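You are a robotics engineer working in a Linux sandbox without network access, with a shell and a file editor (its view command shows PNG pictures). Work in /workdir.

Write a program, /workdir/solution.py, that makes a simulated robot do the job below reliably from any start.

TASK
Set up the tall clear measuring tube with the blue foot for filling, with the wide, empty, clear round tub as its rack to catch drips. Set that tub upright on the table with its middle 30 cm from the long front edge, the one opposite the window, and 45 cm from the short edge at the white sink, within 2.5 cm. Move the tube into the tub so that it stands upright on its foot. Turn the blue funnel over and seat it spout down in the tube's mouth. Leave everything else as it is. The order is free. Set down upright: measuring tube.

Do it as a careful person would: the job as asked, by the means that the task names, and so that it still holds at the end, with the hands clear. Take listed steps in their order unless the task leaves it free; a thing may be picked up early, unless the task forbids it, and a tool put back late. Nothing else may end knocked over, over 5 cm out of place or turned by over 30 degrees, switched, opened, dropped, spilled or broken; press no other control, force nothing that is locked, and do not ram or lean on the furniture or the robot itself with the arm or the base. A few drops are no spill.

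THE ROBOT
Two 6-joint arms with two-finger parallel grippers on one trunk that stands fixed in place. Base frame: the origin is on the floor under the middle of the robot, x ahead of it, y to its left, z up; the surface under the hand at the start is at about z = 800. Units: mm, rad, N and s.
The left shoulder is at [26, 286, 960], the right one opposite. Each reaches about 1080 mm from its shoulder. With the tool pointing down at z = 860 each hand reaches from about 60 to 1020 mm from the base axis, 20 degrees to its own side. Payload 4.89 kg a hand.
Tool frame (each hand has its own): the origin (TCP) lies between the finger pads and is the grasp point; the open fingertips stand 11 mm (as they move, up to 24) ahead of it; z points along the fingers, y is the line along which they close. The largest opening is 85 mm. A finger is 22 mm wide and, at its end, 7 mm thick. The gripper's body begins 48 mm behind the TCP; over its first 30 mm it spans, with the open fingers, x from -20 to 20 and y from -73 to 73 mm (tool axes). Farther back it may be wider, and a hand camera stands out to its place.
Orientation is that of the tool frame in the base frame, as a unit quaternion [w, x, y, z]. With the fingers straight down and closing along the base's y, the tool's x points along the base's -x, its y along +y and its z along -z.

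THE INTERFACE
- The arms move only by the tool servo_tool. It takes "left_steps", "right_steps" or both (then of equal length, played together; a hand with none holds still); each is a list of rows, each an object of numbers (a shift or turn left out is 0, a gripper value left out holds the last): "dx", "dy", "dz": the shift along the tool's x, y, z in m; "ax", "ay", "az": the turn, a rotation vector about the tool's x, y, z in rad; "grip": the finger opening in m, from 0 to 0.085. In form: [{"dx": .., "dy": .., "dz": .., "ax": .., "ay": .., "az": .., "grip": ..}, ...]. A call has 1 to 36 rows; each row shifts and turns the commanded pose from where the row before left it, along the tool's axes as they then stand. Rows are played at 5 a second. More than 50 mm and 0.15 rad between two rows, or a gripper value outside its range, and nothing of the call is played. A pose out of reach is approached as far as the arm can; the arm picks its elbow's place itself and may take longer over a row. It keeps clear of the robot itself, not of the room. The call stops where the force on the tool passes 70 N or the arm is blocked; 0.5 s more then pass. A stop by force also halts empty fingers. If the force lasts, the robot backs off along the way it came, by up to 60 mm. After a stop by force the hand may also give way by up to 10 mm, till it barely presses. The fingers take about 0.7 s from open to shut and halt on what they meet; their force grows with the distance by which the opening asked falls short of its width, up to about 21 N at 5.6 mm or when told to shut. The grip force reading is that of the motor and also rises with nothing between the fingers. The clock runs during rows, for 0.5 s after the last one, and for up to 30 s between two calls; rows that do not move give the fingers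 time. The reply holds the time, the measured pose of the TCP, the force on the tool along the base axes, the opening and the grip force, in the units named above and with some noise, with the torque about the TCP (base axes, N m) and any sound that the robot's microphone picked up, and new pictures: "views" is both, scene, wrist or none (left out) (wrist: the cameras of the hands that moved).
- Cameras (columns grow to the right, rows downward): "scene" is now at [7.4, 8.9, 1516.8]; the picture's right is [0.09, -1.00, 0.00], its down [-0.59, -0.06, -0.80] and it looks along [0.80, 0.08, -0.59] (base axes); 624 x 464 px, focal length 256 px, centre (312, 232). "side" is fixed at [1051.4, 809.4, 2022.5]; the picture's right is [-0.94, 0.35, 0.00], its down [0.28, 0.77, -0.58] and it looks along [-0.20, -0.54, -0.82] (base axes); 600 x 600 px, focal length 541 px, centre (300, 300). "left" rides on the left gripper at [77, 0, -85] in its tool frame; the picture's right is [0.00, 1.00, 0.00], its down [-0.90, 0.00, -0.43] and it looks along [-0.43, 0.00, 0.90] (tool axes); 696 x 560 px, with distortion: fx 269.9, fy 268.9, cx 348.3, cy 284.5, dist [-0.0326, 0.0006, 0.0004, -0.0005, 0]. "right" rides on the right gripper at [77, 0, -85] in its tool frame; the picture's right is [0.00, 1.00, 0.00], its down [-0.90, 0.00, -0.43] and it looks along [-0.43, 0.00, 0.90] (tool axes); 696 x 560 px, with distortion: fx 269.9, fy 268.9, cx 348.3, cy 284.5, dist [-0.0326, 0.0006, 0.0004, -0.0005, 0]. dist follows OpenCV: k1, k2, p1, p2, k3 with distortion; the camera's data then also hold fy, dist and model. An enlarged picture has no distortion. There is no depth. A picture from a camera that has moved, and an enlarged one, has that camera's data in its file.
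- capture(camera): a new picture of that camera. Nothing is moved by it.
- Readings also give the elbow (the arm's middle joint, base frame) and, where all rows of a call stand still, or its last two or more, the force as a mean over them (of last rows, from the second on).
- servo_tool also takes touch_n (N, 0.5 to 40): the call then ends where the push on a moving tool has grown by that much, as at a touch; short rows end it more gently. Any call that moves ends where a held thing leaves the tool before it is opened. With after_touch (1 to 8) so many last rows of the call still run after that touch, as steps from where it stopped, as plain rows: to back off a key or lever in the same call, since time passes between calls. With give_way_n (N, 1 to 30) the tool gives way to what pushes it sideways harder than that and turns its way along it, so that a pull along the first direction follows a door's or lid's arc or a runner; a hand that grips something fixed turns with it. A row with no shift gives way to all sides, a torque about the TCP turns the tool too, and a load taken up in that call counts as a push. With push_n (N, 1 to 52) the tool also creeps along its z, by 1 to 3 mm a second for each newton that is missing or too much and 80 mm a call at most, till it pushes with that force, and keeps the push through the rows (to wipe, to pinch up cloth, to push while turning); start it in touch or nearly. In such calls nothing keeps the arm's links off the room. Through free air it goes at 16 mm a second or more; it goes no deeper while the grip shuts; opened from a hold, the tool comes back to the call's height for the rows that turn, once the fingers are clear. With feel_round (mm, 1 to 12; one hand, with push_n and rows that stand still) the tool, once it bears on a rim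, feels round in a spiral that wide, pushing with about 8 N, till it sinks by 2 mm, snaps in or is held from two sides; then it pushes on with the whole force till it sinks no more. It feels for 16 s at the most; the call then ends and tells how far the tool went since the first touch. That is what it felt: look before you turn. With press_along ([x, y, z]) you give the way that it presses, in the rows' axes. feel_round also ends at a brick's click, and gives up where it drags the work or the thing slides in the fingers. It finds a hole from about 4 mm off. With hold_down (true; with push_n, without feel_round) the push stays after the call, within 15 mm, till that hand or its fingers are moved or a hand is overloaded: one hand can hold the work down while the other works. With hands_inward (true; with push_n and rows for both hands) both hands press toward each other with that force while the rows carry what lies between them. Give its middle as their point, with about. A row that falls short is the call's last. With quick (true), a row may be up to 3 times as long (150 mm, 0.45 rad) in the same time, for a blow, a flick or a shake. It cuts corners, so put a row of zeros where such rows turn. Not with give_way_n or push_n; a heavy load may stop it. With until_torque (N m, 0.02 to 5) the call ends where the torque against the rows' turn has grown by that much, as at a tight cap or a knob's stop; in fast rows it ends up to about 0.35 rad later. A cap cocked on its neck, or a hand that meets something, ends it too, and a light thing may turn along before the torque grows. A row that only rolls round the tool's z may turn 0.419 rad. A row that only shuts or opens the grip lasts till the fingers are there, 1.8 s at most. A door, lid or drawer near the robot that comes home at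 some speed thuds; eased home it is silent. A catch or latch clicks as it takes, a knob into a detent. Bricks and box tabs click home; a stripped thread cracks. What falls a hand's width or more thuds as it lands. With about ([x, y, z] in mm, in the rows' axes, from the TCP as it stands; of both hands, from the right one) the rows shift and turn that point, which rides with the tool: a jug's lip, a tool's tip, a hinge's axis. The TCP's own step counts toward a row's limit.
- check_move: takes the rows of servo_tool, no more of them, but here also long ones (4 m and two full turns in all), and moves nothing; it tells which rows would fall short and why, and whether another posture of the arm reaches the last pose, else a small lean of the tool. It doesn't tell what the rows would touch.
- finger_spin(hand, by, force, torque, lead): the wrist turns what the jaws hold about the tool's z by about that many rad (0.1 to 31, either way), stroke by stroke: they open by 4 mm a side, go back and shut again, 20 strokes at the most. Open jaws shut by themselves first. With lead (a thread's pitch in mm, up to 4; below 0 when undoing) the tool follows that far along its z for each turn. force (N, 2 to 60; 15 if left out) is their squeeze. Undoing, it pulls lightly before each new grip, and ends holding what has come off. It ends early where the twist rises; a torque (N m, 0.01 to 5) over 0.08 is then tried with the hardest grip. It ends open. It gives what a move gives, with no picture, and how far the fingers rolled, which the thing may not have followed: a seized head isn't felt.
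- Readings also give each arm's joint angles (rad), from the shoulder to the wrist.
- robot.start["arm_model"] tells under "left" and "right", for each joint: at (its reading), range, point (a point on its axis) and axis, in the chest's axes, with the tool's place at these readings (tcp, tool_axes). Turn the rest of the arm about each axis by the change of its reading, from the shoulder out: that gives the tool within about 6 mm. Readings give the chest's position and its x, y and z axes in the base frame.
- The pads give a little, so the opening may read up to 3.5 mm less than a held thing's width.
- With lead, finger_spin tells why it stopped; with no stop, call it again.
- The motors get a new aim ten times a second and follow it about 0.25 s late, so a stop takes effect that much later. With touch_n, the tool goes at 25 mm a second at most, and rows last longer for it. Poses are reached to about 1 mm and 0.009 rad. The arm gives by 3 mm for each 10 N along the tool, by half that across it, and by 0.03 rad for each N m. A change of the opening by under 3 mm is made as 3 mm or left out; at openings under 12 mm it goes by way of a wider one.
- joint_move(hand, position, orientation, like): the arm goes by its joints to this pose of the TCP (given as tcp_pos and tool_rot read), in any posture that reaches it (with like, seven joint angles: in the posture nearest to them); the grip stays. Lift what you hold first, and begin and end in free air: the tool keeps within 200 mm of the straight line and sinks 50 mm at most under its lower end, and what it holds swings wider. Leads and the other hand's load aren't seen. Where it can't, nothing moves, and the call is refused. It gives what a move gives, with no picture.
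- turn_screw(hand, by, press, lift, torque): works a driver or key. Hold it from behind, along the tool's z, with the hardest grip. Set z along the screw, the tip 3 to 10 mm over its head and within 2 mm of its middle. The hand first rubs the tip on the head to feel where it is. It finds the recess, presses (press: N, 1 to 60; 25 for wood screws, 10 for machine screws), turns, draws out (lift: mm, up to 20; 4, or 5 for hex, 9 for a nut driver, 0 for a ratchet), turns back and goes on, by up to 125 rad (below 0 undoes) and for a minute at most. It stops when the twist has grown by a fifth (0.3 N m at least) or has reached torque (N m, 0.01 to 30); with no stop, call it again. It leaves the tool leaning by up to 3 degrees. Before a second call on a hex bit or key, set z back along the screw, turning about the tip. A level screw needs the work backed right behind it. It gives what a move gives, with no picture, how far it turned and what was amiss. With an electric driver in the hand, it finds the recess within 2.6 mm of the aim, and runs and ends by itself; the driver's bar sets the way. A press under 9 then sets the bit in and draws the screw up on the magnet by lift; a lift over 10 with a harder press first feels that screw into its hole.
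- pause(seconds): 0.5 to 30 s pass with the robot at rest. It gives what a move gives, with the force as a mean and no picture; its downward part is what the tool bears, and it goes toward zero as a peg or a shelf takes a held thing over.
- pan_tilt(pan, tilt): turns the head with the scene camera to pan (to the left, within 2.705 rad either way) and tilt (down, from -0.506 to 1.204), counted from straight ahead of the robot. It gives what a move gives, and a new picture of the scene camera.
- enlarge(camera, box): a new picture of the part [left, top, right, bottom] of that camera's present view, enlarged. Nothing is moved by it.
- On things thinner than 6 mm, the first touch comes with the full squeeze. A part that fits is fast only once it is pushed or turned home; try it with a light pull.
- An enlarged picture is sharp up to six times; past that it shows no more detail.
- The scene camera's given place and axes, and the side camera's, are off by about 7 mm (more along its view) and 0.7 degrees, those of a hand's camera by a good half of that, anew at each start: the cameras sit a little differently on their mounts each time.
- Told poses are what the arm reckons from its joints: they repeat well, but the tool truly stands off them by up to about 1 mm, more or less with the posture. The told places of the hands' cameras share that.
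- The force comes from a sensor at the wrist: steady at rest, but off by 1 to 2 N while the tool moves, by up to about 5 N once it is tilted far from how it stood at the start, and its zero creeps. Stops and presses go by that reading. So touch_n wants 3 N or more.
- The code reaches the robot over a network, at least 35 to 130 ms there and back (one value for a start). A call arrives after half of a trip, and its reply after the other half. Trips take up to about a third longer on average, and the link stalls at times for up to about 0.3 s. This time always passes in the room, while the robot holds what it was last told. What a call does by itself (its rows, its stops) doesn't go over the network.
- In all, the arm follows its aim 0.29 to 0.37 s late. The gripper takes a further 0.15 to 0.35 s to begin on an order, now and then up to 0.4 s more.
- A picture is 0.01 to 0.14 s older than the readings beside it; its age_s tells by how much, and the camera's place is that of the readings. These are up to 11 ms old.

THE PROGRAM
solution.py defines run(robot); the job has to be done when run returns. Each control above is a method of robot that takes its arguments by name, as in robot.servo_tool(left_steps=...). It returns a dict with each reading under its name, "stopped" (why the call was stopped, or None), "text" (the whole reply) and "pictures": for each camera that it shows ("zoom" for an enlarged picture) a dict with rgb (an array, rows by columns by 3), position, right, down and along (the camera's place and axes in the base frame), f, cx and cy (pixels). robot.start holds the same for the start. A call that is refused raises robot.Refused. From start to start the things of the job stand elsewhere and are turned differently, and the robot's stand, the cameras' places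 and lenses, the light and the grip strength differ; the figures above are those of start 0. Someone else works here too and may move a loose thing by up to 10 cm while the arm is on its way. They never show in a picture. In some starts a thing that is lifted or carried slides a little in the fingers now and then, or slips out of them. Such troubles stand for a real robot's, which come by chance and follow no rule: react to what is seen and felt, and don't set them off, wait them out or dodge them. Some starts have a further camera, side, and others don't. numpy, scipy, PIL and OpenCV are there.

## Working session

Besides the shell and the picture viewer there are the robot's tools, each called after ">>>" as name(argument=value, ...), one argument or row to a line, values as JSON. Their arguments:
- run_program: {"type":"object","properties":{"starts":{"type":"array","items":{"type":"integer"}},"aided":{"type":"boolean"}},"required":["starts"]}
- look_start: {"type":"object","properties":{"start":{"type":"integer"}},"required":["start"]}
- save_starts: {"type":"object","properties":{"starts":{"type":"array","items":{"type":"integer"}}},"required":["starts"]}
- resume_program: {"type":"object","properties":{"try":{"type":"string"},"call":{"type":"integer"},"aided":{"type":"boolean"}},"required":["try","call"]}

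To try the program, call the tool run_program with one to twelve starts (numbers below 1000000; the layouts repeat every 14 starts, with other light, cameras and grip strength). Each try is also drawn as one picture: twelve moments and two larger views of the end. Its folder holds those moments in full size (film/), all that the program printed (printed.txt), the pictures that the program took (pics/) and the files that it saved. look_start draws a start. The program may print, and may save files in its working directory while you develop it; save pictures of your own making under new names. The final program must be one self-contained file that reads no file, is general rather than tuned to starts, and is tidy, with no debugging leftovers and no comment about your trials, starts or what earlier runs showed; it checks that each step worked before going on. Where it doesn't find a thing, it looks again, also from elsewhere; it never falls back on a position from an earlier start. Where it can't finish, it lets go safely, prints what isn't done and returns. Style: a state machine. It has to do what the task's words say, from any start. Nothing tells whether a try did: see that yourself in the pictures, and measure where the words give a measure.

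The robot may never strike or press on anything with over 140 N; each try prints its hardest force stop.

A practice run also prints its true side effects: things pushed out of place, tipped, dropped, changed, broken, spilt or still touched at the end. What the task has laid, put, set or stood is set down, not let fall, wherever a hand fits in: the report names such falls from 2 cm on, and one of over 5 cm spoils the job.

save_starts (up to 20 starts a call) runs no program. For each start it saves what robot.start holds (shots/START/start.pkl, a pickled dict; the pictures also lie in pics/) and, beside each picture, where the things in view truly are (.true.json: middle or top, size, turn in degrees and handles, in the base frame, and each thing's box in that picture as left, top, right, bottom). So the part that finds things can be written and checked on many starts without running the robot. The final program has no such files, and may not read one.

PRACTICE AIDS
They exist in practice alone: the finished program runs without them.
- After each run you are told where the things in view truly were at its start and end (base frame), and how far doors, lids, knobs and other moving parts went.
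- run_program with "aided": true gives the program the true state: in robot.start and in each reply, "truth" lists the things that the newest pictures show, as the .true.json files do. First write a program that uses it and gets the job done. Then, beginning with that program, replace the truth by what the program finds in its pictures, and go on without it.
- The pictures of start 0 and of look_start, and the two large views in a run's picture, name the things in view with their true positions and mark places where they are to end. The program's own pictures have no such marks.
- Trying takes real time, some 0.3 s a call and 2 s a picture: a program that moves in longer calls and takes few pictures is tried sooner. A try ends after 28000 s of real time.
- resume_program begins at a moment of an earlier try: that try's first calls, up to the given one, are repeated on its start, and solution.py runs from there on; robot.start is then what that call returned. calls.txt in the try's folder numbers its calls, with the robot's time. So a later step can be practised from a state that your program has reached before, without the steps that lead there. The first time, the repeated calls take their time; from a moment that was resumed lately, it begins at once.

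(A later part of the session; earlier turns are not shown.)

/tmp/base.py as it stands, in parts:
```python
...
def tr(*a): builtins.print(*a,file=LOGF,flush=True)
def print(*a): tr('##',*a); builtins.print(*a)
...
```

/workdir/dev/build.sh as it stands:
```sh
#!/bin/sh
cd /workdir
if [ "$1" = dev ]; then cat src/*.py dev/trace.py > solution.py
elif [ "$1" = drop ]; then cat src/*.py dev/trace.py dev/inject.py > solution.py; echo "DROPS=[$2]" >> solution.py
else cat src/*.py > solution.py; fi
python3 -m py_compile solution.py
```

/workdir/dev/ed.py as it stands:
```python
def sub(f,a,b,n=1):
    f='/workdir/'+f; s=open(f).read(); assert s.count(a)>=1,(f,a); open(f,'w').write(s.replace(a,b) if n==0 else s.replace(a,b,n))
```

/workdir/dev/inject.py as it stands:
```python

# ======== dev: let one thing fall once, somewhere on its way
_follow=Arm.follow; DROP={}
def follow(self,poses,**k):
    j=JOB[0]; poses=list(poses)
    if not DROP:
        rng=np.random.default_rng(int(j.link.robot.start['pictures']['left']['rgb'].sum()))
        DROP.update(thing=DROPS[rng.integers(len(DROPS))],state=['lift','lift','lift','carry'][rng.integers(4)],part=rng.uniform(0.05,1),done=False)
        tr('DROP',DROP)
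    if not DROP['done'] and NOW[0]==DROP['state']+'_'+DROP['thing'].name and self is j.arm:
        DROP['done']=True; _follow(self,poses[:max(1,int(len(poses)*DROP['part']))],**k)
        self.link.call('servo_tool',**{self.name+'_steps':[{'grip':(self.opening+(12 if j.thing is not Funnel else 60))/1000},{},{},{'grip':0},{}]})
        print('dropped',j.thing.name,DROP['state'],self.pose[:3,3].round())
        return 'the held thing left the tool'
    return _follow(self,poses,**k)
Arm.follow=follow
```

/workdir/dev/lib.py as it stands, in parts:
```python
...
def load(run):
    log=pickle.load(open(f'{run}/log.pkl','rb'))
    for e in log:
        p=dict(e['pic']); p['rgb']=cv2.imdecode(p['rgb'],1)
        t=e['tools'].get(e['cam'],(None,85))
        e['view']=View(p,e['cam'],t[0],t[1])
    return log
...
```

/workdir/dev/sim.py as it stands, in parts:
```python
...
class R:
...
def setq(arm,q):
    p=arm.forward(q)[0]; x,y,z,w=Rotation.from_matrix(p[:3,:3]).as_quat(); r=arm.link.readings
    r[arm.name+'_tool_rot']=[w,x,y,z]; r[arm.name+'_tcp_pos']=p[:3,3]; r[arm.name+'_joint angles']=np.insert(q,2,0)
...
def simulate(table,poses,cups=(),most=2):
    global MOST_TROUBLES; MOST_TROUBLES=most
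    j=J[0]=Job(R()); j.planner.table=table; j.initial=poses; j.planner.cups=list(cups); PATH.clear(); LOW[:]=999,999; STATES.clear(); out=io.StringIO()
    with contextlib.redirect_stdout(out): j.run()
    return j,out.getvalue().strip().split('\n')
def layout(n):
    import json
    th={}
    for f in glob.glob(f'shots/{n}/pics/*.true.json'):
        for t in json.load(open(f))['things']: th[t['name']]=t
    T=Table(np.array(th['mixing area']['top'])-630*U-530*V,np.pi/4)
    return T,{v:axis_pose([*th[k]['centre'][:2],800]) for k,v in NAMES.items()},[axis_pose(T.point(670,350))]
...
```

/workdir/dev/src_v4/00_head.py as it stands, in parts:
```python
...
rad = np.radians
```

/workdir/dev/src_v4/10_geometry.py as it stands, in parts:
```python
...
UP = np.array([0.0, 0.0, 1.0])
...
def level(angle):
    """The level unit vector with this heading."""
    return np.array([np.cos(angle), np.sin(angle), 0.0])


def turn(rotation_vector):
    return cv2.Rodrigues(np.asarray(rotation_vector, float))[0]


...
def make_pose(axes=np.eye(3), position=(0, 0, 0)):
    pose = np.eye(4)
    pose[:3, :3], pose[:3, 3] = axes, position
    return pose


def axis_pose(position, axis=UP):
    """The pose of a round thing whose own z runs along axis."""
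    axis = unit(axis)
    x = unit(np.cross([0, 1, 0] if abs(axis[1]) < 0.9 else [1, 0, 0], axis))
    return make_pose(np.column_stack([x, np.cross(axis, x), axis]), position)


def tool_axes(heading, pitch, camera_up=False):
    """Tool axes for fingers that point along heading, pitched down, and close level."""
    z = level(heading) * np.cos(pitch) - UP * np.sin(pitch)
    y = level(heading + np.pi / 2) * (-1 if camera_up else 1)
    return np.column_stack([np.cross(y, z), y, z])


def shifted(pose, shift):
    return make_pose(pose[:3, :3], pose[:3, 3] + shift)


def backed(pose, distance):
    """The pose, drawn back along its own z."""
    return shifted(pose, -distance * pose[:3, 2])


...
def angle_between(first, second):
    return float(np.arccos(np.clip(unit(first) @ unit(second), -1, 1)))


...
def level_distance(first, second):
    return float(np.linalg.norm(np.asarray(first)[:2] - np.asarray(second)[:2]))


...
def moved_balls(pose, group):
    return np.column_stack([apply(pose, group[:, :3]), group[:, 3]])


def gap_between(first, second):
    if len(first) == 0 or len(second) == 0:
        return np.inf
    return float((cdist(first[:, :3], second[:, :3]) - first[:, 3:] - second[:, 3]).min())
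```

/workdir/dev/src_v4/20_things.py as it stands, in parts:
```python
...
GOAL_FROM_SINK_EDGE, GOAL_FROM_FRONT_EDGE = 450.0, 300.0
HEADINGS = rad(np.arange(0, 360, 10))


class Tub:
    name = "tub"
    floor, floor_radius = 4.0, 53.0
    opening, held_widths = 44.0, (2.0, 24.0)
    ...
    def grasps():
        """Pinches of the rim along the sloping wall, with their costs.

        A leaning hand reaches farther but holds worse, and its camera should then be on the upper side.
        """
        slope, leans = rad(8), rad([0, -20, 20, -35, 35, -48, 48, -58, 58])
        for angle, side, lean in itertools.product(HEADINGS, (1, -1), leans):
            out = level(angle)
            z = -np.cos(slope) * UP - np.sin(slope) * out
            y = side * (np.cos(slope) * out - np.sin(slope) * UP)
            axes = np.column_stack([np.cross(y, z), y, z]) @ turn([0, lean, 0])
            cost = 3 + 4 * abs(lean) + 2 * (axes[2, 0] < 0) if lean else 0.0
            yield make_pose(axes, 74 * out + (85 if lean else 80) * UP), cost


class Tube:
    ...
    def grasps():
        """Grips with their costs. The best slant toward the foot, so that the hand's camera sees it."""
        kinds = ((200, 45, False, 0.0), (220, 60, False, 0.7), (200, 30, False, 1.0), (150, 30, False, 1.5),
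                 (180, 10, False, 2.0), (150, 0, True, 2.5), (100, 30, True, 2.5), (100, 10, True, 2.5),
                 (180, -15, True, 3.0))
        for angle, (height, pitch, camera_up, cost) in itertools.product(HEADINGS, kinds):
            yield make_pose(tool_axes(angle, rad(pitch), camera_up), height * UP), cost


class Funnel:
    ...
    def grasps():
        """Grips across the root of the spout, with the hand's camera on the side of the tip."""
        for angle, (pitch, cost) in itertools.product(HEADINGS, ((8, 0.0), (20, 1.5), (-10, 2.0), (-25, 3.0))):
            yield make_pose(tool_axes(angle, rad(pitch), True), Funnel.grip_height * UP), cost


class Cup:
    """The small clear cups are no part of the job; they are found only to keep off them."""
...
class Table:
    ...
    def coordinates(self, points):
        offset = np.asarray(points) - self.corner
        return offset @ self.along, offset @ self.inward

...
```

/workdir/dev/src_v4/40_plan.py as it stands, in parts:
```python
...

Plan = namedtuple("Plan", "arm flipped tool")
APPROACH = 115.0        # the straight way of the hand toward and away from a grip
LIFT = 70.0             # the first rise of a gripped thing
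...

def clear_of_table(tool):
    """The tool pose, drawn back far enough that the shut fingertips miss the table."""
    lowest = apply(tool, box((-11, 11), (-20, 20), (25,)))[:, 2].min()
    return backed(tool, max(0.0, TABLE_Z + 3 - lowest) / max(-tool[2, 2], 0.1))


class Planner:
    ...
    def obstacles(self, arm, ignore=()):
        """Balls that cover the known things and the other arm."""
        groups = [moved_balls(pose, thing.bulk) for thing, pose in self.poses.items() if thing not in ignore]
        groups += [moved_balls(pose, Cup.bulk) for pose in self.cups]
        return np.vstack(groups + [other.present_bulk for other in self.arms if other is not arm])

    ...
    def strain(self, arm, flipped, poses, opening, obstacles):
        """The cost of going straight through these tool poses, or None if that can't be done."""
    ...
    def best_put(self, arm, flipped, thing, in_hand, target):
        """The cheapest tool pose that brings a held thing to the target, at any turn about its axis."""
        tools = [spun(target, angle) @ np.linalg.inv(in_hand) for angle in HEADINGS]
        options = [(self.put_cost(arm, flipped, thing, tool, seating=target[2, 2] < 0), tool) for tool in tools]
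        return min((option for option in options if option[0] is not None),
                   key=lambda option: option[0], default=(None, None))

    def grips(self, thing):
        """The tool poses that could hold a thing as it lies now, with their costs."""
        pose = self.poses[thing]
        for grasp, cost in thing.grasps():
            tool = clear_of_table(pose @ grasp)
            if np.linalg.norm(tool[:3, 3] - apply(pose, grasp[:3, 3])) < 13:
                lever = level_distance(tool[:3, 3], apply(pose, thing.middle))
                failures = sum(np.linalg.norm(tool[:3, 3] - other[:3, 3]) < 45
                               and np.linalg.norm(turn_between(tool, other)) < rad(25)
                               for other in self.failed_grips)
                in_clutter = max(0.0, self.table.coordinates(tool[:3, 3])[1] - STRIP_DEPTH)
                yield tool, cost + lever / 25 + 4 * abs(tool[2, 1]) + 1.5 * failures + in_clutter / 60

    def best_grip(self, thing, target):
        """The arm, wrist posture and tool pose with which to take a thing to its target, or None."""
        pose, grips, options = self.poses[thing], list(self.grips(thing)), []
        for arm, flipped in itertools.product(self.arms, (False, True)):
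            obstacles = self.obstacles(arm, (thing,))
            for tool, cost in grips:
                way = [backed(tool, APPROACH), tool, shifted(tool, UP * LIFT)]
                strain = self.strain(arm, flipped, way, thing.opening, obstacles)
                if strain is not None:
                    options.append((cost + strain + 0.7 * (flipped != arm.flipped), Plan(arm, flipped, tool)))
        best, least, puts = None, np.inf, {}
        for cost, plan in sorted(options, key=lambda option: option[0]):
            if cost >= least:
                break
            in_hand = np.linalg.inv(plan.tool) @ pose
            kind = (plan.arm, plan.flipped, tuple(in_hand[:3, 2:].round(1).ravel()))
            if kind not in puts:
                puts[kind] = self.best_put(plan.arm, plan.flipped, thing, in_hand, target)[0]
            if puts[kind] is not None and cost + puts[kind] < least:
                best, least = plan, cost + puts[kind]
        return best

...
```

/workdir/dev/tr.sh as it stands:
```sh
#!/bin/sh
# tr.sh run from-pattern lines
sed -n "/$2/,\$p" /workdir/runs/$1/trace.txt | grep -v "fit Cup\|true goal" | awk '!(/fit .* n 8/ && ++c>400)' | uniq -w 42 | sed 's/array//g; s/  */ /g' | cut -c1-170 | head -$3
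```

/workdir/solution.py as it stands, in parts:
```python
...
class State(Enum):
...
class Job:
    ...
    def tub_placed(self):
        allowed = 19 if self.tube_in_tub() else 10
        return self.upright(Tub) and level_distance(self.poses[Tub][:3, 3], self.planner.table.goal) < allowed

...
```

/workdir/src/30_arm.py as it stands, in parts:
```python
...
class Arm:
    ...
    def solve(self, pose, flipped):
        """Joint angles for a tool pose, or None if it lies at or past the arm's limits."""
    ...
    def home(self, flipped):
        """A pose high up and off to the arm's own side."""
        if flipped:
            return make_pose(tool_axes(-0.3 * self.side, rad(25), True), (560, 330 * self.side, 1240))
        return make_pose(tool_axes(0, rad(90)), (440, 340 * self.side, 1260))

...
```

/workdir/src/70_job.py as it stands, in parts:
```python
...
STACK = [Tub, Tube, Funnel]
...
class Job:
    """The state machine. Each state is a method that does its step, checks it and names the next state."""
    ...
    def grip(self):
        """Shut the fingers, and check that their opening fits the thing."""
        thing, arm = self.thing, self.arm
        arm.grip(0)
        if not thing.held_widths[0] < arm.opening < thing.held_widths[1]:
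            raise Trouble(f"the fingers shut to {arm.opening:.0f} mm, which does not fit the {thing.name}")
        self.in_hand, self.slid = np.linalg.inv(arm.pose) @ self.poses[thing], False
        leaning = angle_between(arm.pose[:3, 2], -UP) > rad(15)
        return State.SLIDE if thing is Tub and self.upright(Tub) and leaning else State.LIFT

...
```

```bash
cd /workdir && cat > dev/t33.py <<'EOF'
exec(open('dev/sim.py').read().split("if __name__")[0])
j=Job(R()); a=j.arms[0]
print('base',a.base,'upper',a.upper,'fore',a.fore,'offset',a.offset,'wrist',a.wrist,'hand',a.hand); print(a.limits)
for n in range(14):
    T,P,C=layout(n); print(n,[(t.name,np.round(p[:2,3]).tolist(),round(level_distance(p[:3,3],a.base)),np.round(T.coordinates(p[:3,3])).tolist()) for t,p in P.items()])
T,P,C=layout(7); P[Tub]=axis_pose((1164,301,800)); pl=j.planner; pl.table=T; pl.poses.update(P); pl.cups=C; pl.unsure=False
setq(j.arms[1],j.arms[1].solve(j.arms[1].home(False),False))
for fl in (False,True):
    c=[0,0,0,0,0]
    for tool,cost in pl.grips(Tub):
        way=[backed(tool,APPROACH),tool,shifted(tool,UP*LIFT)]
        ok=[a.solve(p,fl) is not None for p in way]
        c[0]+=1;c[1]+=ok[1];c[2]+=all(ok)
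        if all(ok):
            s=pl.strain(a,fl,way,44,pl.obstacles(a,(Tub,))); c[3]+=s is not None
            if s is not None: c[4]+=pl.best_put(a,fl,Tub,np.linalg.inv(tool)@P[Tub],axis_pose(T.goal))[0] is not None
    print(fl,c)
EOF
python3 dev/t33.py
```

```text
base [ 60. 420. 960.] upper 425.0385271117738 fore 391.98724469043634 offset 133.9627055485958 wrist 100.00710287108289 hand 242.06907251382273
[[-3.   3. ]
 [-1.7  2. ]
 [ 0.   2.9]
 [-1.2  4.8]
 [-3.   3. ]
 [-3.1  3.1]]
0 [('tub', [797.0, 207.0], 767, [650.0, 77.0]), ('tube', [574.0, -164.0], 778, [230.0, 182.0]), ('funnel', [649.0, 55.0], 693, [438.0, 80.0])]
1 [('tub', [833.0, 187.0], 807, [661.0, 117.0]), ('tube', [519.0, -122.0], 710, [221.0, 114.0]), ('funnel', [682.0, 53.0], 722, [460.0, 105.0])]
2 [('tub', [1016.0, 296.0], 964, [868.0, 169.0]), ('tube', [441.0, -192.0], 721, [116.0, 108.0]), ('funnel', [662.0, 35.0], 715, [433.0, 104.0])]
3 [('tub', [968.0, 381.0], 909, [944.0, 75.0]), ('tube', [444.0, -198.0], 728, [164.0, 114.0]), ('funnel', [677.0, 47.0], 721, [502.0, 105.0])]
4 [('tub', [840.0, 289.0], 791, [788.0, 50.0]), ('tube', [386.0, -188.0], 690, [129.0, 66.0]), ('funnel', [726.0, 95.0], 741, [570.0, 106.0])]
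5 [('tub', [917.0, 293.0], 866, [846.0, 101.0]), ('tube', [533.0, -256.0], 825, [186.0, 217.0]), ('funnel', [688.0, 56.0], 726, [516.0, 106.0])]
6 [('tub', [929.0, 252.0], 885, [775.0, 188.0]), ('tube', [479.0, -210.0], 757, [130.0, 197.0]), ('funnel', [682.0, 191.0], 663, [557.0, 57.0])]
7 [('tub', [1079.0, 290.0], 1027, [858.0, 168.0]), ('tube', [568.0, -245.0], 837, [118.0, 185.0]), ('funnel', [916.0, 151.0], 897, [644.0, 151.0])]
8 [('tub', [996.0, 282.0], 946, [893.0, 165.0]), ('tube', [575.0, -104.0], 735, [322.0, 140.0]), ('funnel', [627.0, 60.0], 672, [475.0, 61.0])]
9 [('tub', [870.0, 330.0], 815, [788.0, 92.0]), ('tube', [555.0, -203.0], 796, [189.0, 246.0]), ('funnel', [660.0, 167.0], 651, [525.0, 58.0])]
10 [('tub', [779.0, -8.0], 837, [535.0, 267.0]), ('tube', [542.0, -109.0], 716, [296.0, 171.0]), ('funnel', [590.0, 85.0], 627, [467.0, 68.0])]
11 [('tub', [1067.0, 418.0], 1007, [940.0, 119.0]), ('tube', [675.0, 6.0], 741, [372.0, 133.0]), ('funnel', [823.0, 235.0], 785, [638.0, 76.0])]
12 [('tub', [1018.0, 318.0], 963, [885.0, 155.0]), ('tube', [511.0, -239.0], 799, [132.0, 191.0]), ('funnel', [744.0, 164.0], 730, [582.0, 70.0])]
13 [('tub', [938.0, 337.0], 882, [892.0, 135.0]), ('tube', [476.0, -161.0], 715, [213.0, 161.0]), ('funnel', [648.0, 84.0], 677, [508.0, 109.0])]
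False [648, 0, 0, 0, 0]
True [648, 0, 0, 0, 0]
```

```bash
cd /workdir && cp -r src dev/src_v5 && python3 - <<'EOF'
exec(open('dev/ed.py').read())
sub('src/20_things.py','''HEADINGS = rad(np.arange(0, 360, 10))

''','''HEADINGS = rad(np.arange(0, 360, 10))

# A tool pose that grips a thing, its cost, and the turn about the tool's x that the shutting fingers give the thing.
Grasp = namedtuple("Grasp", "tool cost tip", defaults=[0.0])

''')
sub('src/20_things.py','''        """Pinches of the rim along the sloping wall, with their costs.

        A leaning hand reaches farther but holds worse, and its camera should then be on the upper side.
        """
        slope, leans = rad(8), rad([0, -20, 20, -35, 35, -48, 48, -58, 58])
        for angle, side, lean in itertools.product(HEADINGS, (1, -1), leans):
            out = level(angle)
            z = -np.cos(slope) * UP - np.sin(slope) * out
            y = side * (np.cos(slope) * out - np.sin(slope) * UP)
            axes = np.column_stack([np.cross(y, z), y, z]) @ turn([0, lean, 0])
            cost = 3 + 4 * abs(lean) + 2 * (axes[2, 0] < 0) if lean else 0.0
            yield make_pose(axes, 74 * out + (85 if lean else 80) * UP), cost
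''','''        """Pinches of the rim, best straight down the sloping wall.

        A hand that leans along the wall reaches farther but holds worse, and its camera should then be on the
        upper side. One that slants across the wall reaches farthest, but tips the tub up as it shuts.
        """
        slope = rad(8)
        for angle, side in itertools.product(HEADINGS, (1, -1)):
            out = level(angle)
            z = -np.cos(slope) * UP - np.sin(slope) * out
            y = side * (np.cos(slope) * out - np.sin(slope) * UP)
            straight = np.column_stack([np.cross(y, z), y, z])
            yield Grasp(make_pose(straight, 74 * out + 80 * UP), 0.0)
            for lean in rad([-20, 20, -35, 35, -48, 48, -58, 58]):
                axes = straight @ turn([0, lean, 0])
                yield Grasp(make_pose(axes, 74 * out + 85 * UP), 3 + 4 * abs(lean) + 2 * (axes[2, 0] < 0))
            for slant in side * rad([22, 30, 37, 45]):
                axes = straight @ turn([slant, 0, 0])
                yield Grasp(make_pose(axes, 74 * out + 82 * UP), 8 + 6 * abs(slant), -slant)
''')
sub('src/20_things.py','''        """Grips with their costs. The best slant toward the foot, so that the hand's camera sees it."""''','''        """Grips across the tube. The best slant toward the foot, so that the hand's camera sees it."""''')
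sub('src/20_things.py','''            yield make_pose(tool_axes(angle, rad(pitch), camera_up), height * UP), cost''','''            yield Grasp(make_pose(tool_axes(angle, rad(pitch), camera_up), height * UP), cost)''')
sub('src/20_things.py','''            yield make_pose(tool_axes(angle, rad(pitch), True), Funnel.grip_height * UP), cost''','''            yield Grasp(make_pose(tool_axes(angle, rad(pitch), True), Funnel.grip_height * UP), cost)''')
sub('src/40_plan.py','''Plan = namedtuple("Plan", "arm flipped tool")''','''Plan = namedtuple("Plan", "arm flipped tool tip")''')
sub('src/40_plan.py','''def clear_of_table(tool):''','''def held_pose(pose, tool, tip):
    """A thing's pose in the tool frame, once the fingers have shut on it and tipped it by this much."""
    return make_pose(turn([tip, 0, 0])) @ np.linalg.inv(tool) @ pose


def clear_of_table(tool):''')
sub('src/40_plan.py','''        """The tool poses that could hold a thing as it lies now, with their costs."""
        pose = self.poses[thing]
        for grasp, cost in thing.grasps():
''','''        """The grasps that could hold a thing as it lies now, in the base frame."""
        pose = self.poses[thing]
        for grasp, cost, tip in thing.grasps():
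''')
sub('src/40_plan.py','''                yield tool, cost + lever / 25 + 4 * abs(tool[2, 1]) + 1.5 * failures + in_clutter / 60
''','''                yield Grasp(tool, cost + lever / 25 + 4 * abs(tool[2, 1]) + 1.5 * failures + in_clutter / 60, tip)
''')
sub('src/40_plan.py','''            for tool, cost in grips:
''','''            for tool, cost, tip in grips:
''')
sub('src/40_plan.py','''                    options.append((cost + strain + 0.7 * (flipped != arm.flipped), Plan(arm, flipped, tool)))
''','''                    options.append((cost + strain + 0.7 * (flipped != arm.flipped), Plan(arm, flipped, tool, tip)))
''')
sub('src/40_plan.py','''            in_hand = np.linalg.inv(plan.tool) @ pose
''','''            in_hand = held_pose(pose, plan.tool, plan.tip)
''')
sub('src/70_job.py','''        self.in_hand, self.slid = np.linalg.inv(arm.pose) @ self.poses[thing], False
        leaning = angle_between(arm.pose[:3, 2], -UP) > rad(15)
''','''        self.in_hand, self.slid = held_pose(self.poses[thing], arm.pose, self.plan.tip), False
        leaning = abs(arm.pose[2, 0]) > np.sin(rad(15))
''')
EOF
cat > dev/t34.py <<'EOF'
exec(open('dev/sim.py').read().split("if __name__")[0])
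gs=list(Tub.grasps())
for g in gs[:13]+gs[13:26][-2:]:
    h=held_pose(np.eye(4),g.tool,g.tip)
    print(np.round(g.tool[:3,2],2).tolist(),round(g.cost,1),'tub axis in hand',np.round(h[:3,2],2).tolist(),np.round(h[:3,3]).tolist())
EOF
python3 dev/t34.py; cat dev/sim2.py | head -40
```

```text
[-0.14, -0.0, -0.99] 0.0 tub axis in hand [0.0, -0.14, -0.99] [0.0, -62.0, 90.0]
[-0.13, -0.34, -0.93] 6.4 tub axis in hand [-0.34, -0.14, -0.93] [32.0, -61.0, 89.0]
[-0.13, 0.34, -0.93] 4.4 tub axis in hand [0.34, -0.14, -0.93] [-32.0, -61.0, 89.0]
[-0.11, -0.57, -0.81] 7.4 tub axis in hand [-0.57, -0.14, -0.81] [54.0, -61.0, 77.0]
[-0.11, 0.57, -0.81] 5.4 tub axis in hand [0.57, -0.14, -0.81] [-54.0, -61.0, 77.0]
[-0.09, -0.74, -0.66] 8.4 tub axis in hand [-0.74, -0.14, -0.66] [70.0, -61.0, 63.0]
[-0.09, 0.74, -0.66] 6.4 tub axis in hand [0.74, -0.14, -0.66] [-70.0, -61.0, 63.0]
[-0.07, -0.85, -0.52] 9.0 tub axis in hand [-0.84, -0.14, -0.52] [80.0, -61.0, 50.0]
[-0.07, 0.85, -0.52] 7.0 tub axis in hand [0.84, -0.14, -0.52] [-80.0, -61.0, 50.0]
[-0.5, 0.0, -0.87] 10.3 tub axis in hand [0.0, -0.79, -0.62] [0.0, 19.0, 109.0]
[-0.62, 0.0, -0.79] 11.1 tub axis in hand [0.0, -0.93, -0.37] [0.0, 48.0, 99.0]
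[-0.71, 0.0, -0.71] 11.9 tub axis in hand [0.0, -0.99, -0.14] [0.0, 71.0, 85.0]
[-0.8, 0.0, -0.6] 12.7 tub axis in hand [0.0, -0.99, 0.14] [0.0, 92.0, 62.0]
[-0.71, 0.0, -0.71] 11.9 tub axis in hand [0.0, 0.99, -0.14] [0.0, -71.0, 85.0]
[-0.8, 0.0, -0.6] 12.7 tub axis in hand [0.0, 0.99, 0.14] [0.0, -92.0, 62.0]
exec(open('dev/sim.py').read())
# random moves of up to 10 cm
rng=np.random.default_rng(int(sys.argv[1])); bad=0
for k in range(int(sys.argv[2])):
    n=k%14; T,P,C=layout(n); th=STACK[rng.integers(3)]
    for _ in range(99):
        p=shifted(P[th],level(rng.uniform(0,7))*rng.uniform(50,100)); a,i=T.coordinates(p[:3,3])
        if 45<i<280 and a>45 and gap_between(moved_balls(p,th.bulk),np.vstack([moved_balls(P[o],o.bulk) for o in STACK if o is not th]+[moved_balls(C[0],Cup.bulk)]))>5: break
    P[th]=p; d={t.name:np.round(T.coordinates(v[:3,3])).astype(int).tolist() for t,v in P.items()}; far=level_distance(P[Tub][:3,3],(26,286)); j,out=simulate(T,P,C)
    if len(out)>1 or out[-1][0]!='D': bad+=1; print(n,th.name,d,round(far),[s for s in STATES if s.startswith(('grip','slide'))],out[:-1],out[-1][:8])
print('bad',bad)
```

```bash
cd /workdir && sed -i 's/8 + 6 \* abs(slant), -slant)/8 + 6 * abs(slant), slant)/' src/20_things.py && python3 dev/t34.py | tail -7 && cat > dev/sim3.py <<'EOF'
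exec(open('dev/sim.py').read())
# every thing moved by the full 10 cm, in all directions
n=int(sys.argv[1]); bad=0; tot=0
for th in STACK:
  for ang in rad(np.arange(0,360,30)):
    T,P,C=layout(n)
    p=shifted(P[th],level(ang+rad(-7))*103); a,i=T.coordinates(p[:3,3])
    if not(35<i and a>35 and gap_between(moved_balls(p,th.bulk),np.vstack([moved_balls(P[o],o.bulk) for o in STACK if o is not th]+[moved_balls(C[0],Cup.bulk)]))>5): continue
    P[th]=p; d=np.round([a,i]).astype(int).tolist(); far=level_distance(P[th][:3,3],(60,420)); j,out=simulate(T,P,C); tot+=1
    if len(out)>1 or out[-1][0]!='D' or (th is Tub and far>1060): bad+=out[-1][0]!='D'; print(n,th.name,d,round(far),[s for s in STATES if s.startswith(('grip','slide'))],out[:-1],out[-1][:8],flush=True)
print(n,'bad',bad,'of',tot)
EOF
nproc; export OMP_NUM_THREADS=1 OPENBLAS_NUM_THREADS=1; (seq 0 13 | xargs -P $(nproc) -I{} sh -c 'python3 dev/sim3.py {} > /tmp/s3_{}.txt 2>&1'); cat /tmp/s3_{0,1,2,3,4,5,6,7,8,9,10,11,12,13}.txt | cut -c1-260
```

```text
[-0.07, 0.85, -0.52] 7.0 tub axis in hand [0.84, -0.14, -0.52] [-80.0, -61.0, 50.0]
[-0.5, 0.0, -0.87] 10.3 tub axis in hand [0.0, -0.14, -0.99] [0.0, -62.0, 92.0]
[-0.62, 0.0, -0.79] 11.1 tub axis in hand [0.0, -0.14, -0.99] [0.0, -62.0, 92.0]
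[-0.71, 0.0, -0.71] 11.9 tub axis in hand [0.0, -0.14, -0.99] [0.0, -62.0, 92.0]
[-0.8, 0.0, -0.6] 12.7 tub axis in hand [0.0, -0.14, -0.99] [0.0, -62.0, 92.0]
[-0.71, 0.0, -0.71] 11.9 tub axis in hand [0.0, 0.14, -0.99] [0.0, 62.0, 92.0]
[-0.8, 0.0, -0.6] 12.7 tub axis in hand [0.0, 0.14, -0.99] [0.0, 62.0, 92.0]
2
Still running in the background as job /tmp/bash_jobs.1000/95dfd1f749fb (pid 7870).
```

```bash
cat /tmp/s3_*.txt | cut -c1-260
```

```text
0 bad 0 of 26
1 bad 0 of 24
10 bad 0 of 21
11 tub [1004, 200] 1109 ['grip:lu p52 c0', 'grip:lu p45 c-45', 'grip:lf p8 c82'] [] Done: th
11 tub [1036, 158] 1102 ['grip:lu p32 c57', 'slide', 'grip:lu p82 c0', 'grip:lu p45 c-45', 'grip:lf p8 c82'] [] Done: th
11 tub [1042, 105] 1072 ['grip:lu p41 c47', 'slide', 'grip:lu p82 c-0', 'grip:lu p45 c-45', 'grip:lf p8 c82'] [] Done: th
11 tub [955, 221] 1091 ['grip:lu p32 c57', 'slide', 'grip:lu p82 c-0', 'grip:lu p45 c-45', 'grip:lf p8 c82'] [] Done: th
11 bad 0 of 29
12 tub [948, 236] 1066 ['grip:lu p41 c47', 'slide', 'grip:lu p82 c-0', 'grip:lu p45 c-45', 'grip:lu p8 c82'] [] Done: th
2 tub [931, 251] 1067 ['grip:lu p41 c47', 'slide', 'grip:lu p82 c-0', 'grip:lu p45 c-45', 'grip:lu p8 c82'] [] Done: th
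2 bad 0 of 27
3 bad 0 of 26
4 bad 0 of 22
5 bad 0 of 30
6 bad 0 of 27
7 tub [921, 249] 1130 ['grip:lu p45 c0', 'grip:ru p45 c-45', 'grip:lf p8 c82'] [] Done: th
7 tub [953, 207] 1117 ['grip:lu p45 c0', 'grip:ru p45 c-45', 'grip:lf p8 c82'] [] Done: th
7 tub [960, 154] 1082 ['grip:lu p41 c47', 'slide', 'grip:lu p82 c-0', 'grip:ru p45 c-45', 'grip:lf p8 c82'] [] Done: th
7 tub [819, 263] 1083 ['grip:lu p41 c47', 'slide', 'grip:lu p82 c0', 'grip:ru p45 c-45', 'grip:lf p8 c82'] [] Done: th
7 tub [872, 270] 1118 ['grip:lu p45 c0', 'grip:ru p45 c-45', 'grip:lf p8 c82'] [] Done: th
7 bad 0 of 30
8 bad 0 of 27
9 bad 0 of 27
```

```bash
cd /workdir && cat /tmp/s3_12.txt /tmp/s3_13.txt | cut -c1-200; dev/build.sh dev
```

```text
12 tub [948, 236] 1066 ['grip:lu p41 c47', 'slide', 'grip:lu p82 c-0', 'grip:lu p45 c-45', 'grip:lu p8 c82'] [] Done: thcat: /tmp/s3_13.txt: No such file or directory
```

>>> run_program(
  starts=[7007],
  aided=true,
)

```text
start 7007: the program ran to its end; ended at 247 s after 137 calls; force stops 0; side effects: none; picture: runs/027_start7007/film.png
truly, at the start (base frame, mm): clean dye tub middle [1079.0, 290.0, 846.0], turned 32.0 degrees; mixing area top [1174.0, -127.0, 800.0], turned -135.0 degrees; measuring cylinder middle [568.0, -245.0, 925.0], turned 159.0 degrees; funnel middle [916.0, 151.0, 862.0], turned -141.0 degrees
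truly, at the end (base frame, mm): clean dye tub middle [883.0, -90.0, 846.0], turned 22.0 degrees; mixing area top [1174.0, -127.0, 800.0], turned -135.0 degrees; measuring cylinder middle [882.0, -89.0, 929.0], turned 176.0 degrees; funnel middle [884.0, -80.0, 1060.0], turned 73.0 degrees
truly, parts that move: kettle lid turns from 0 (shut) to 82 (open) degrees: -0 at the start, -0 to -0 on the way, -0 at the end; kitchen scale tare button slides from 0 (shut) to 2 (open) mm: -0 at the start, -0 to -0 on the way, -0 at the end; plant sprayer trigger turns from 0 (shut) to 20 (open) degrees: -0 at the start, -0 to -0 on the way, -0 at the end
Done: the tub is at its place, with the tube in it and the funnel seated.
```

```bash
cd /workdir && cat /tmp/s3_12.txt /tmp/s3_13.txt | cut -c1-200; cat dev/trace.py; python3 - <<'EOF'
import pickle
s=pickle.load(open('/workdir/shots/0/start.pkl','rb')); print(list(s)); print(len(repr(s['arm_model'])))
EOF
```

```text
12 tub [948, 236] 1066 ['grip:lu p41 c47', 'slide', 'grip:lu p82 c-0', 'grip:lu p45 c-45', 'grip:lu p8 c82'] [] Done: th
12 bad 0 of 30
13 bad 0 of 32


# ======== dev tracing
import pickle,builtins,time
np.set_printoptions(precision=1,suppress=True,linewidth=200)
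NAMES={'clean dye tub':Tub,'measuring cylinder':Tube,'funnel':Funnel}
LOGF=open('trace.txt','w'); LOG=[]; TRUTH={}; NOW=['start']; JOB=[None]
def tr(*a): builtins.print(*a,file=LOGF,flush=True)
def print(*a): tr('##',*a); builtins.print(*a)
_call=Link.call
def call(self,control,**kw):
    r=_call(self,control,**kw); NOW.append(control)
    if r.get('stopped'): tr('   stopped:',r['stopped'],r.get('left_ft_force'),r.get('right_ft_force'))
    for t in r.get('truth') or []:
        old=TRUTH.get(t['name']); TRUTH[t['name']]=t
        if t['name'] in NAMES and old!=t: tr('      truth',NAMES[t['name']].name,t['centre'],'yaw',t['yaw'],'tilt',t['tilt'],t['foot_top_z'])
    if control=='capture':
        j=JOB[0]; cam=kw['camera']; p=dict(r['pictures'][cam]); p['rgb']=cv2.imencode('.png',p['rgb'])[1]
        LOG.append(dict(tag=NOW[0],cam=cam,pic=p,truth={k:v for k,v in TRUTH.items() if k in NAMES or k=='mixing area'},tools={a.name:(a.pose,a.opening) for a in j.arms},
            others=np.vstack([g for o in j.arms if o.name!=cam for g in o.bulk(o.joints,o.opening)]),poses={k.name:v for k,v in j.poses.items()},in_hand=j.in_hand,holder=j.arm and j.arm.name))
    return r
Link.call=call
def wrap(name):
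    f=getattr(Job,name)
    def g(self):
        NOW[0]=name+'_'+(self.thing.name if self.thing else ''); tr(NOW[0],'call',len(NOW)-1,'t',self.link.readings['time_s'],self.arm and (self.arm.name,self.arm.flipped,self.arm.opening))
        s=f(self)
        if name in('survey','inspect'):
            tr('   poses',[(k.name,p[:3,3],round(np.degrees(angle_between(p[:3,2],UP)))) for k,p in self.poses.items()],'goal',self.planner.table.goal,'cups',len(self.planner.cups))
            if 'mixing area' in TRUTH: tr('   true goal',np.array(TRUTH['mixing area']['top'])-180*level(np.pi/4)-230*level(-np.pi/4))
        return s
    setattr(Job,name,g)
for s_ in State:
    if s_ is not State.END: wrap(s_.name.lower())
QUIET=[False]
_fh=fit_held
def fit_held(thing,pose,views,tool):
    QUIET[0]=True; f=_fh(thing,pose,views,tool); QUIET[0]=False
    tr('     held',thing.__name__,'pic',len(LOG)-1,'n',len(views),'q %.2f'%f.quality,'seen',f.seen,'lead',apply(f.pose,thing.lead),'d',apply(f.pose,thing.lead)-apply(pose,thing.lead),'turn %.1f'%np.degrees(angle_between(f.pose[:3,2],pose[:3,2])))
    return f
_fit=fit
def fit(thing,pose,views,spread,*a,**k):
    f=_fit(thing,pose,views,spread,*a,**k)
    if not QUIET[0] and (not NOW[0].startswith("survey") or f.quality>0.55):
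        tr('     fit',thing.__name__,'pic',len(LOG)-1,'n',len(views),'q %.2f'%f.quality,'seen',f.seen,'pos',f.pose[:3,3],'d',f.pose[:3,3]-pose[:3,3],'tilt %.1f'%np.degrees(angle_between(f.pose[:3,2],UP)))
    return f
def run(robot):
    if 'arm_model' not in robot.start:
        robot.start['arm_model']=ARM_MODEL
    j=JOB[0]=Job(robot)
    try: j.run()
    finally:
        pickle.dump(LOG,open('log.pkl','wb')); pickle.dump(j.eyes.mounts,open('mounts.pkl','wb')); pickle.dump(j.eyes.casts,open('casts.pkl','wb'))
        tr('END t',j.link.readings['time_s'],'cpu',time.process_time())
['stopped', 'text', 'time_s', 'left_tcp_pos', 'left_tool_rot', 'left_ft_force', 'left_ft_torque', 'left_width', 'left_finger_force', 'left_joint angles', 'left_elbow', 'right_tcp_pos', 'right_tool_rot', 'right_ft_force', 'right_ft_torque', 'right_width', 'right_finger_force', 'right_joint angles', 'right_elbow', 'chest position', 'chest axes', 'head pan, tilt', 'pictures', 'arm_model']
1465
```

```bash
cd /workdir && dev/build.sh dev && python3 - <<'EOF'
import pickle
s=pickle.load(open('/workdir/shots/0/start.pkl','rb'))
open('solution.py','a').write('ARM_MODEL='+repr(s['arm_model'])+'\n')
EOF
python3 -m py_compile solution.py
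```

```text
(no output)
```

>>> resume_program(
  try="026_start7007",
  call=32,
  aided=true,
)

```text
start 7007: the program ran to its end; ended at 267 s after 114 calls; force stops 0; side effects: none; picture: runs/028_start7007/film.png
truly, at the start (base frame, mm): clean dye tub middle [1079.0, 290.0, 846.0], turned 32.0 degrees; mixing area top [1174.0, -127.0, 800.0], turned -135.0 degrees; measuring cylinder middle [568.0, -245.0, 925.0], turned 159.0 degrees; funnel middle [916.0, 151.0, 862.0], turned -141.0 degrees
truly, at the end (base frame, mm): clean dye tub middle [882.0, -87.0, 846.0], turned -8.0 degrees; mixing area top [1174.0, -127.0, 800.0], turned -135.0 degrees; measuring cylinder middle [881.0, -86.0, 929.0], turned 178.0 degrees; funnel middle [884.0, -77.0, 1060.0], turned 74.0 degrees
truly, parts that move: kettle lid turns from 0 (shut) to 82 (open) degrees: -0 at the start, -0 to -0 on the way, -0 at the end; kitchen scale tare button slides from 0 (shut) to 2 (open) mm: -0 at the start, -0 to -0 on the way, -0 at the end; plant sprayer trigger turns from 0 (shut) to 20 (open) degrees: -0 at the start, -0 to -0 on the way, -0 at the end
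Done: the tub is at its place, with the tube in it and the funnel seated.
```

```bash
cd /workdir && dev/tr.sh 028_start7007 choose_ 36
```

```text
choose_ call 19 t 99.6 None
approach_tub call 19 t 99.6 None
 fit Tub pic 8 n 1 q 0.93 seen 120 pos [1162.1 301.9 800. ] d [-1.2 -0.4 0. ] tilt 0.0
 fit Tub pic 9 n 1 q 0.91 seen 112 pos [1161.6 301.8 800. ] d [-1.8 -0.5 0. ] tilt 0.0
 fit Tub pic 10 n 1 q 0.95 seen 107 pos [1161.8 302. 800. ] d [0.3 0.2 0. ] tilt 0.0
 fit Tub pic 11 n 1 q 0.93 seen 108 pos [1161.6 302.1 800. ] d [0. 0.3 0. ] tilt 0.0
 fit Tub pic 12 n 1 q 0.95 seen 93 pos [1161.4 302.1 800. ] d [-0.2 0.2 0. ] tilt 0.0
grip_tub call 30 t 119.3 ('left', False, 44.5)
 truth tub [1166.0, 300.0, 856.0] yaw 32.0 tilt 10 [792.0, 919.0]
lift_tub call 31 t 121.3 ('left', False, 15.7)
 truth tub [1167.0, 300.0, 926.0] yaw 32.0 tilt 10 [863.0, 990.0]
 held Tub pic 13 n 1 q 0.79 seen 90 lead [1183.1 296.2 877.1] d [ -9.1 0.4 -41.7] turn 17.7
carry_tub call 33 t 123.5 ('left', False, 15.7)
 truth tub [878.0, -82.0, 911.0] yaw -8.0 tilt 2 [862.0, 961.0]
aim_tub call 34 t 127.9 ('left', False, 15.2)
 truth tub [879.0, -82.0, 911.0] yaw -8.0 tilt 2 [862.0, 960.0]
 held Tub pic 15 n 2 q 0.85 seen 174 lead [880.4 -84.2 862. ] d [-2.4 1.9 3. ] turn 0.3
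 truth tub [882.0, -85.0, 869.0] yaw -8.0 tilt 2 [820.0, 918.0]
 held Tub pic 17 n 2 q 0.92 seen 171 lead [883.6 -84.6 821.4] d [-0.3 2.6 1.7] turn 1.2
 truth tub [882.0, -87.0, 868.0] yaw -8.0 tilt 1 [820.0, 916.0]
put_tub call 41 t 135.3 ('left', False, 15.2)
 stopped: stopped in row 16 (left hand): the force on the tool changed by as much as was asked; the commanded pose now lies on the row's line, as far along as the tool go
 truth tub [882.0, -87.0, 846.0] yaw -8.0 tilt 0 [800.0, 892.0]
inspect_tub call 44 t 143.2 ('left', False, 44.5)
 fit Tub pic 19 n 2 q 0.99 seen 240 pos [880.7 -85.7 800. ] d [-2.5 1.2 0. ] tilt 0.0
 poses [('tub', ([880.7, -85.7, 800. ]), 0), ('tube', ([ 568. , -244.4, 800. ]), 0), ('funnel', ([923.8, 158.9, 800. ]), 0)] goal [883.2 -87. 800. ] cups 1
choose_tub call 49 t 152.7 None
approach_tube call 49 t 152.7 None
 fit Tube pic 20 n 1 q 0.98 seen 135 pos [ 568.8 -244.1 800. ] d [0.8 0.2 0. ] tilt 0.0
 fit Tube pic 21 n 1 q 0.82 seen 166 pos [ 568.7 -244.4 800. ] d [ 0.7 -0.1 0. ] tilt 0.0
 fit Tube pic 22 n 1 q 0.78 seen 180 pos [ 568.8 -244.4 800. ] d [0.2 0.1 0. ] tilt 0.0
 fit Tube pic 23 n 1 q 0.76 seen 196 pos [ 568.9 -244.4 800. ] d [0.2 0.1 0. ] tilt 0.0
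 fit Tube pic 24 n 1 q 0.79 seen 157 pos [ 568.6 -244.4 800. ] d [-0. 0.1 0. ] tilt 0.0
grip_tube call 60 t 164.4 ('right', False, 64.0)
lift_tube call 61 t 166.4 ('right', False, 29.1)
 truth tube [568.0, -245.0, 995.0] yaw 159.0 tilt 0 [870.0, 1120.0]
```

View /workdir/runs/028_start7007/film.png

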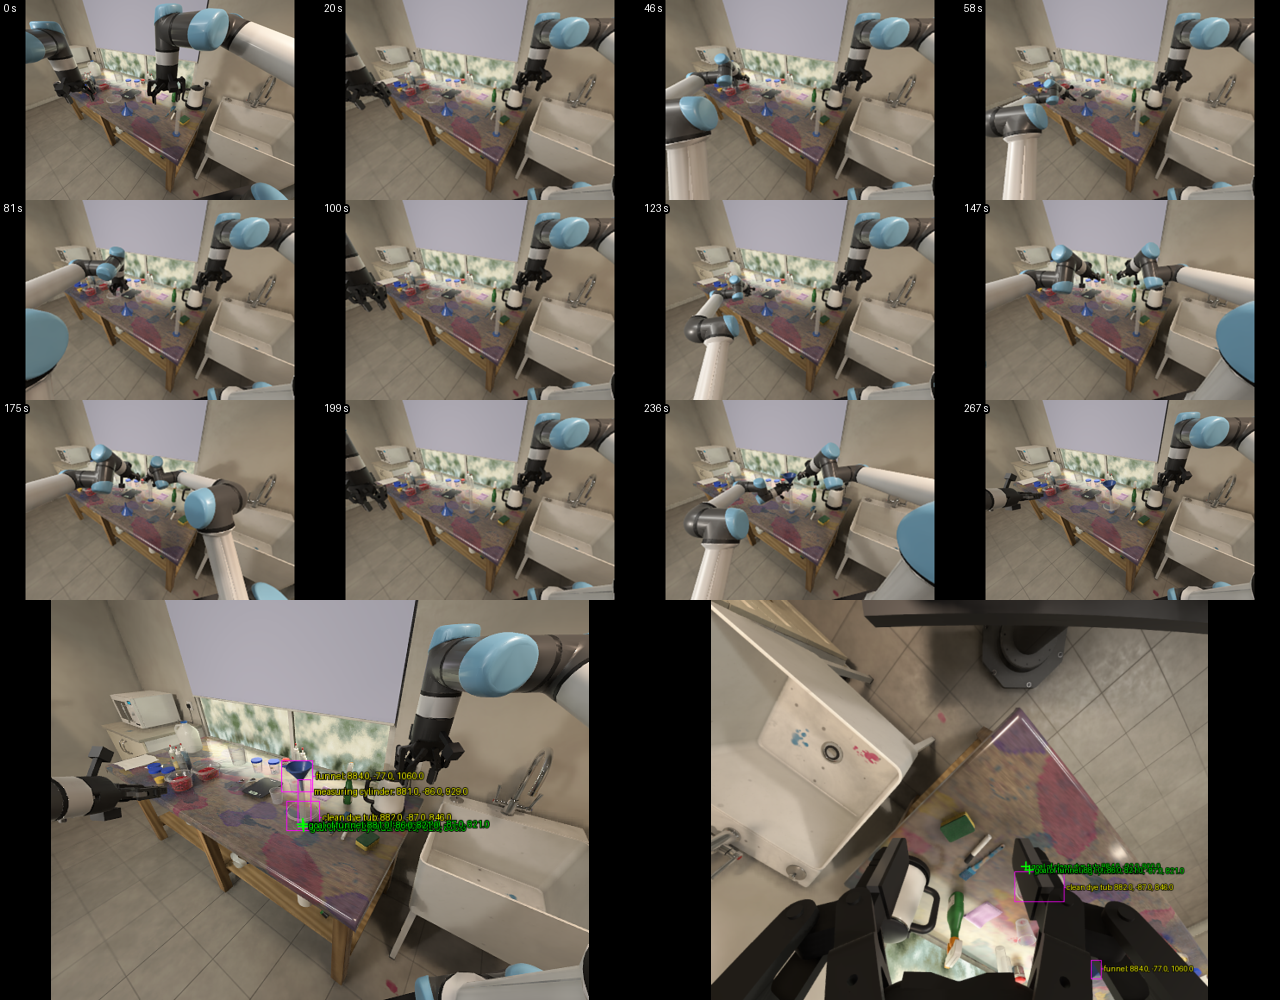

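```bash
cd /workdir && cat > dev/slant.py <<'EOF'
_g=Tub.grasps
def only():
    gs=[g for g in _g() if g.cost>9.5]; costs=sorted({round(g.cost,3) for g in gs})
    k=int(JOB[0].link.robot.start['left_tcp_pos'][0]*10+JOB[0].link.robot.start['right_tcp_pos'][1]*10)%len(costs)
    return [g for g in gs if round(g.cost,3)==costs[k]]
Tub.grasps=staticmethod(only)
_grip=Job.grip
def grip(s):
    tr('   PITCH %.0f tip %.0f'%(np.degrees(np.arcsin(-s.arm.pose[2,2])),np.degrees(s.plan.tip))); return _grip(s)
Job.grip=grip
_c=Job.choose
def choose(s): return State.END if s.tub_placed() else _c(s)
Job.choose=choose
EOF
sed -i 's/^Tub.grasps=staticmethod(only)/Tub.grasps=staticmethod(only)/' dev/slant.py; dev/build.sh dev; cat dev/slant.py >> solution.py; python3 -m py_compile solution.py
```

```text
(no output)
```

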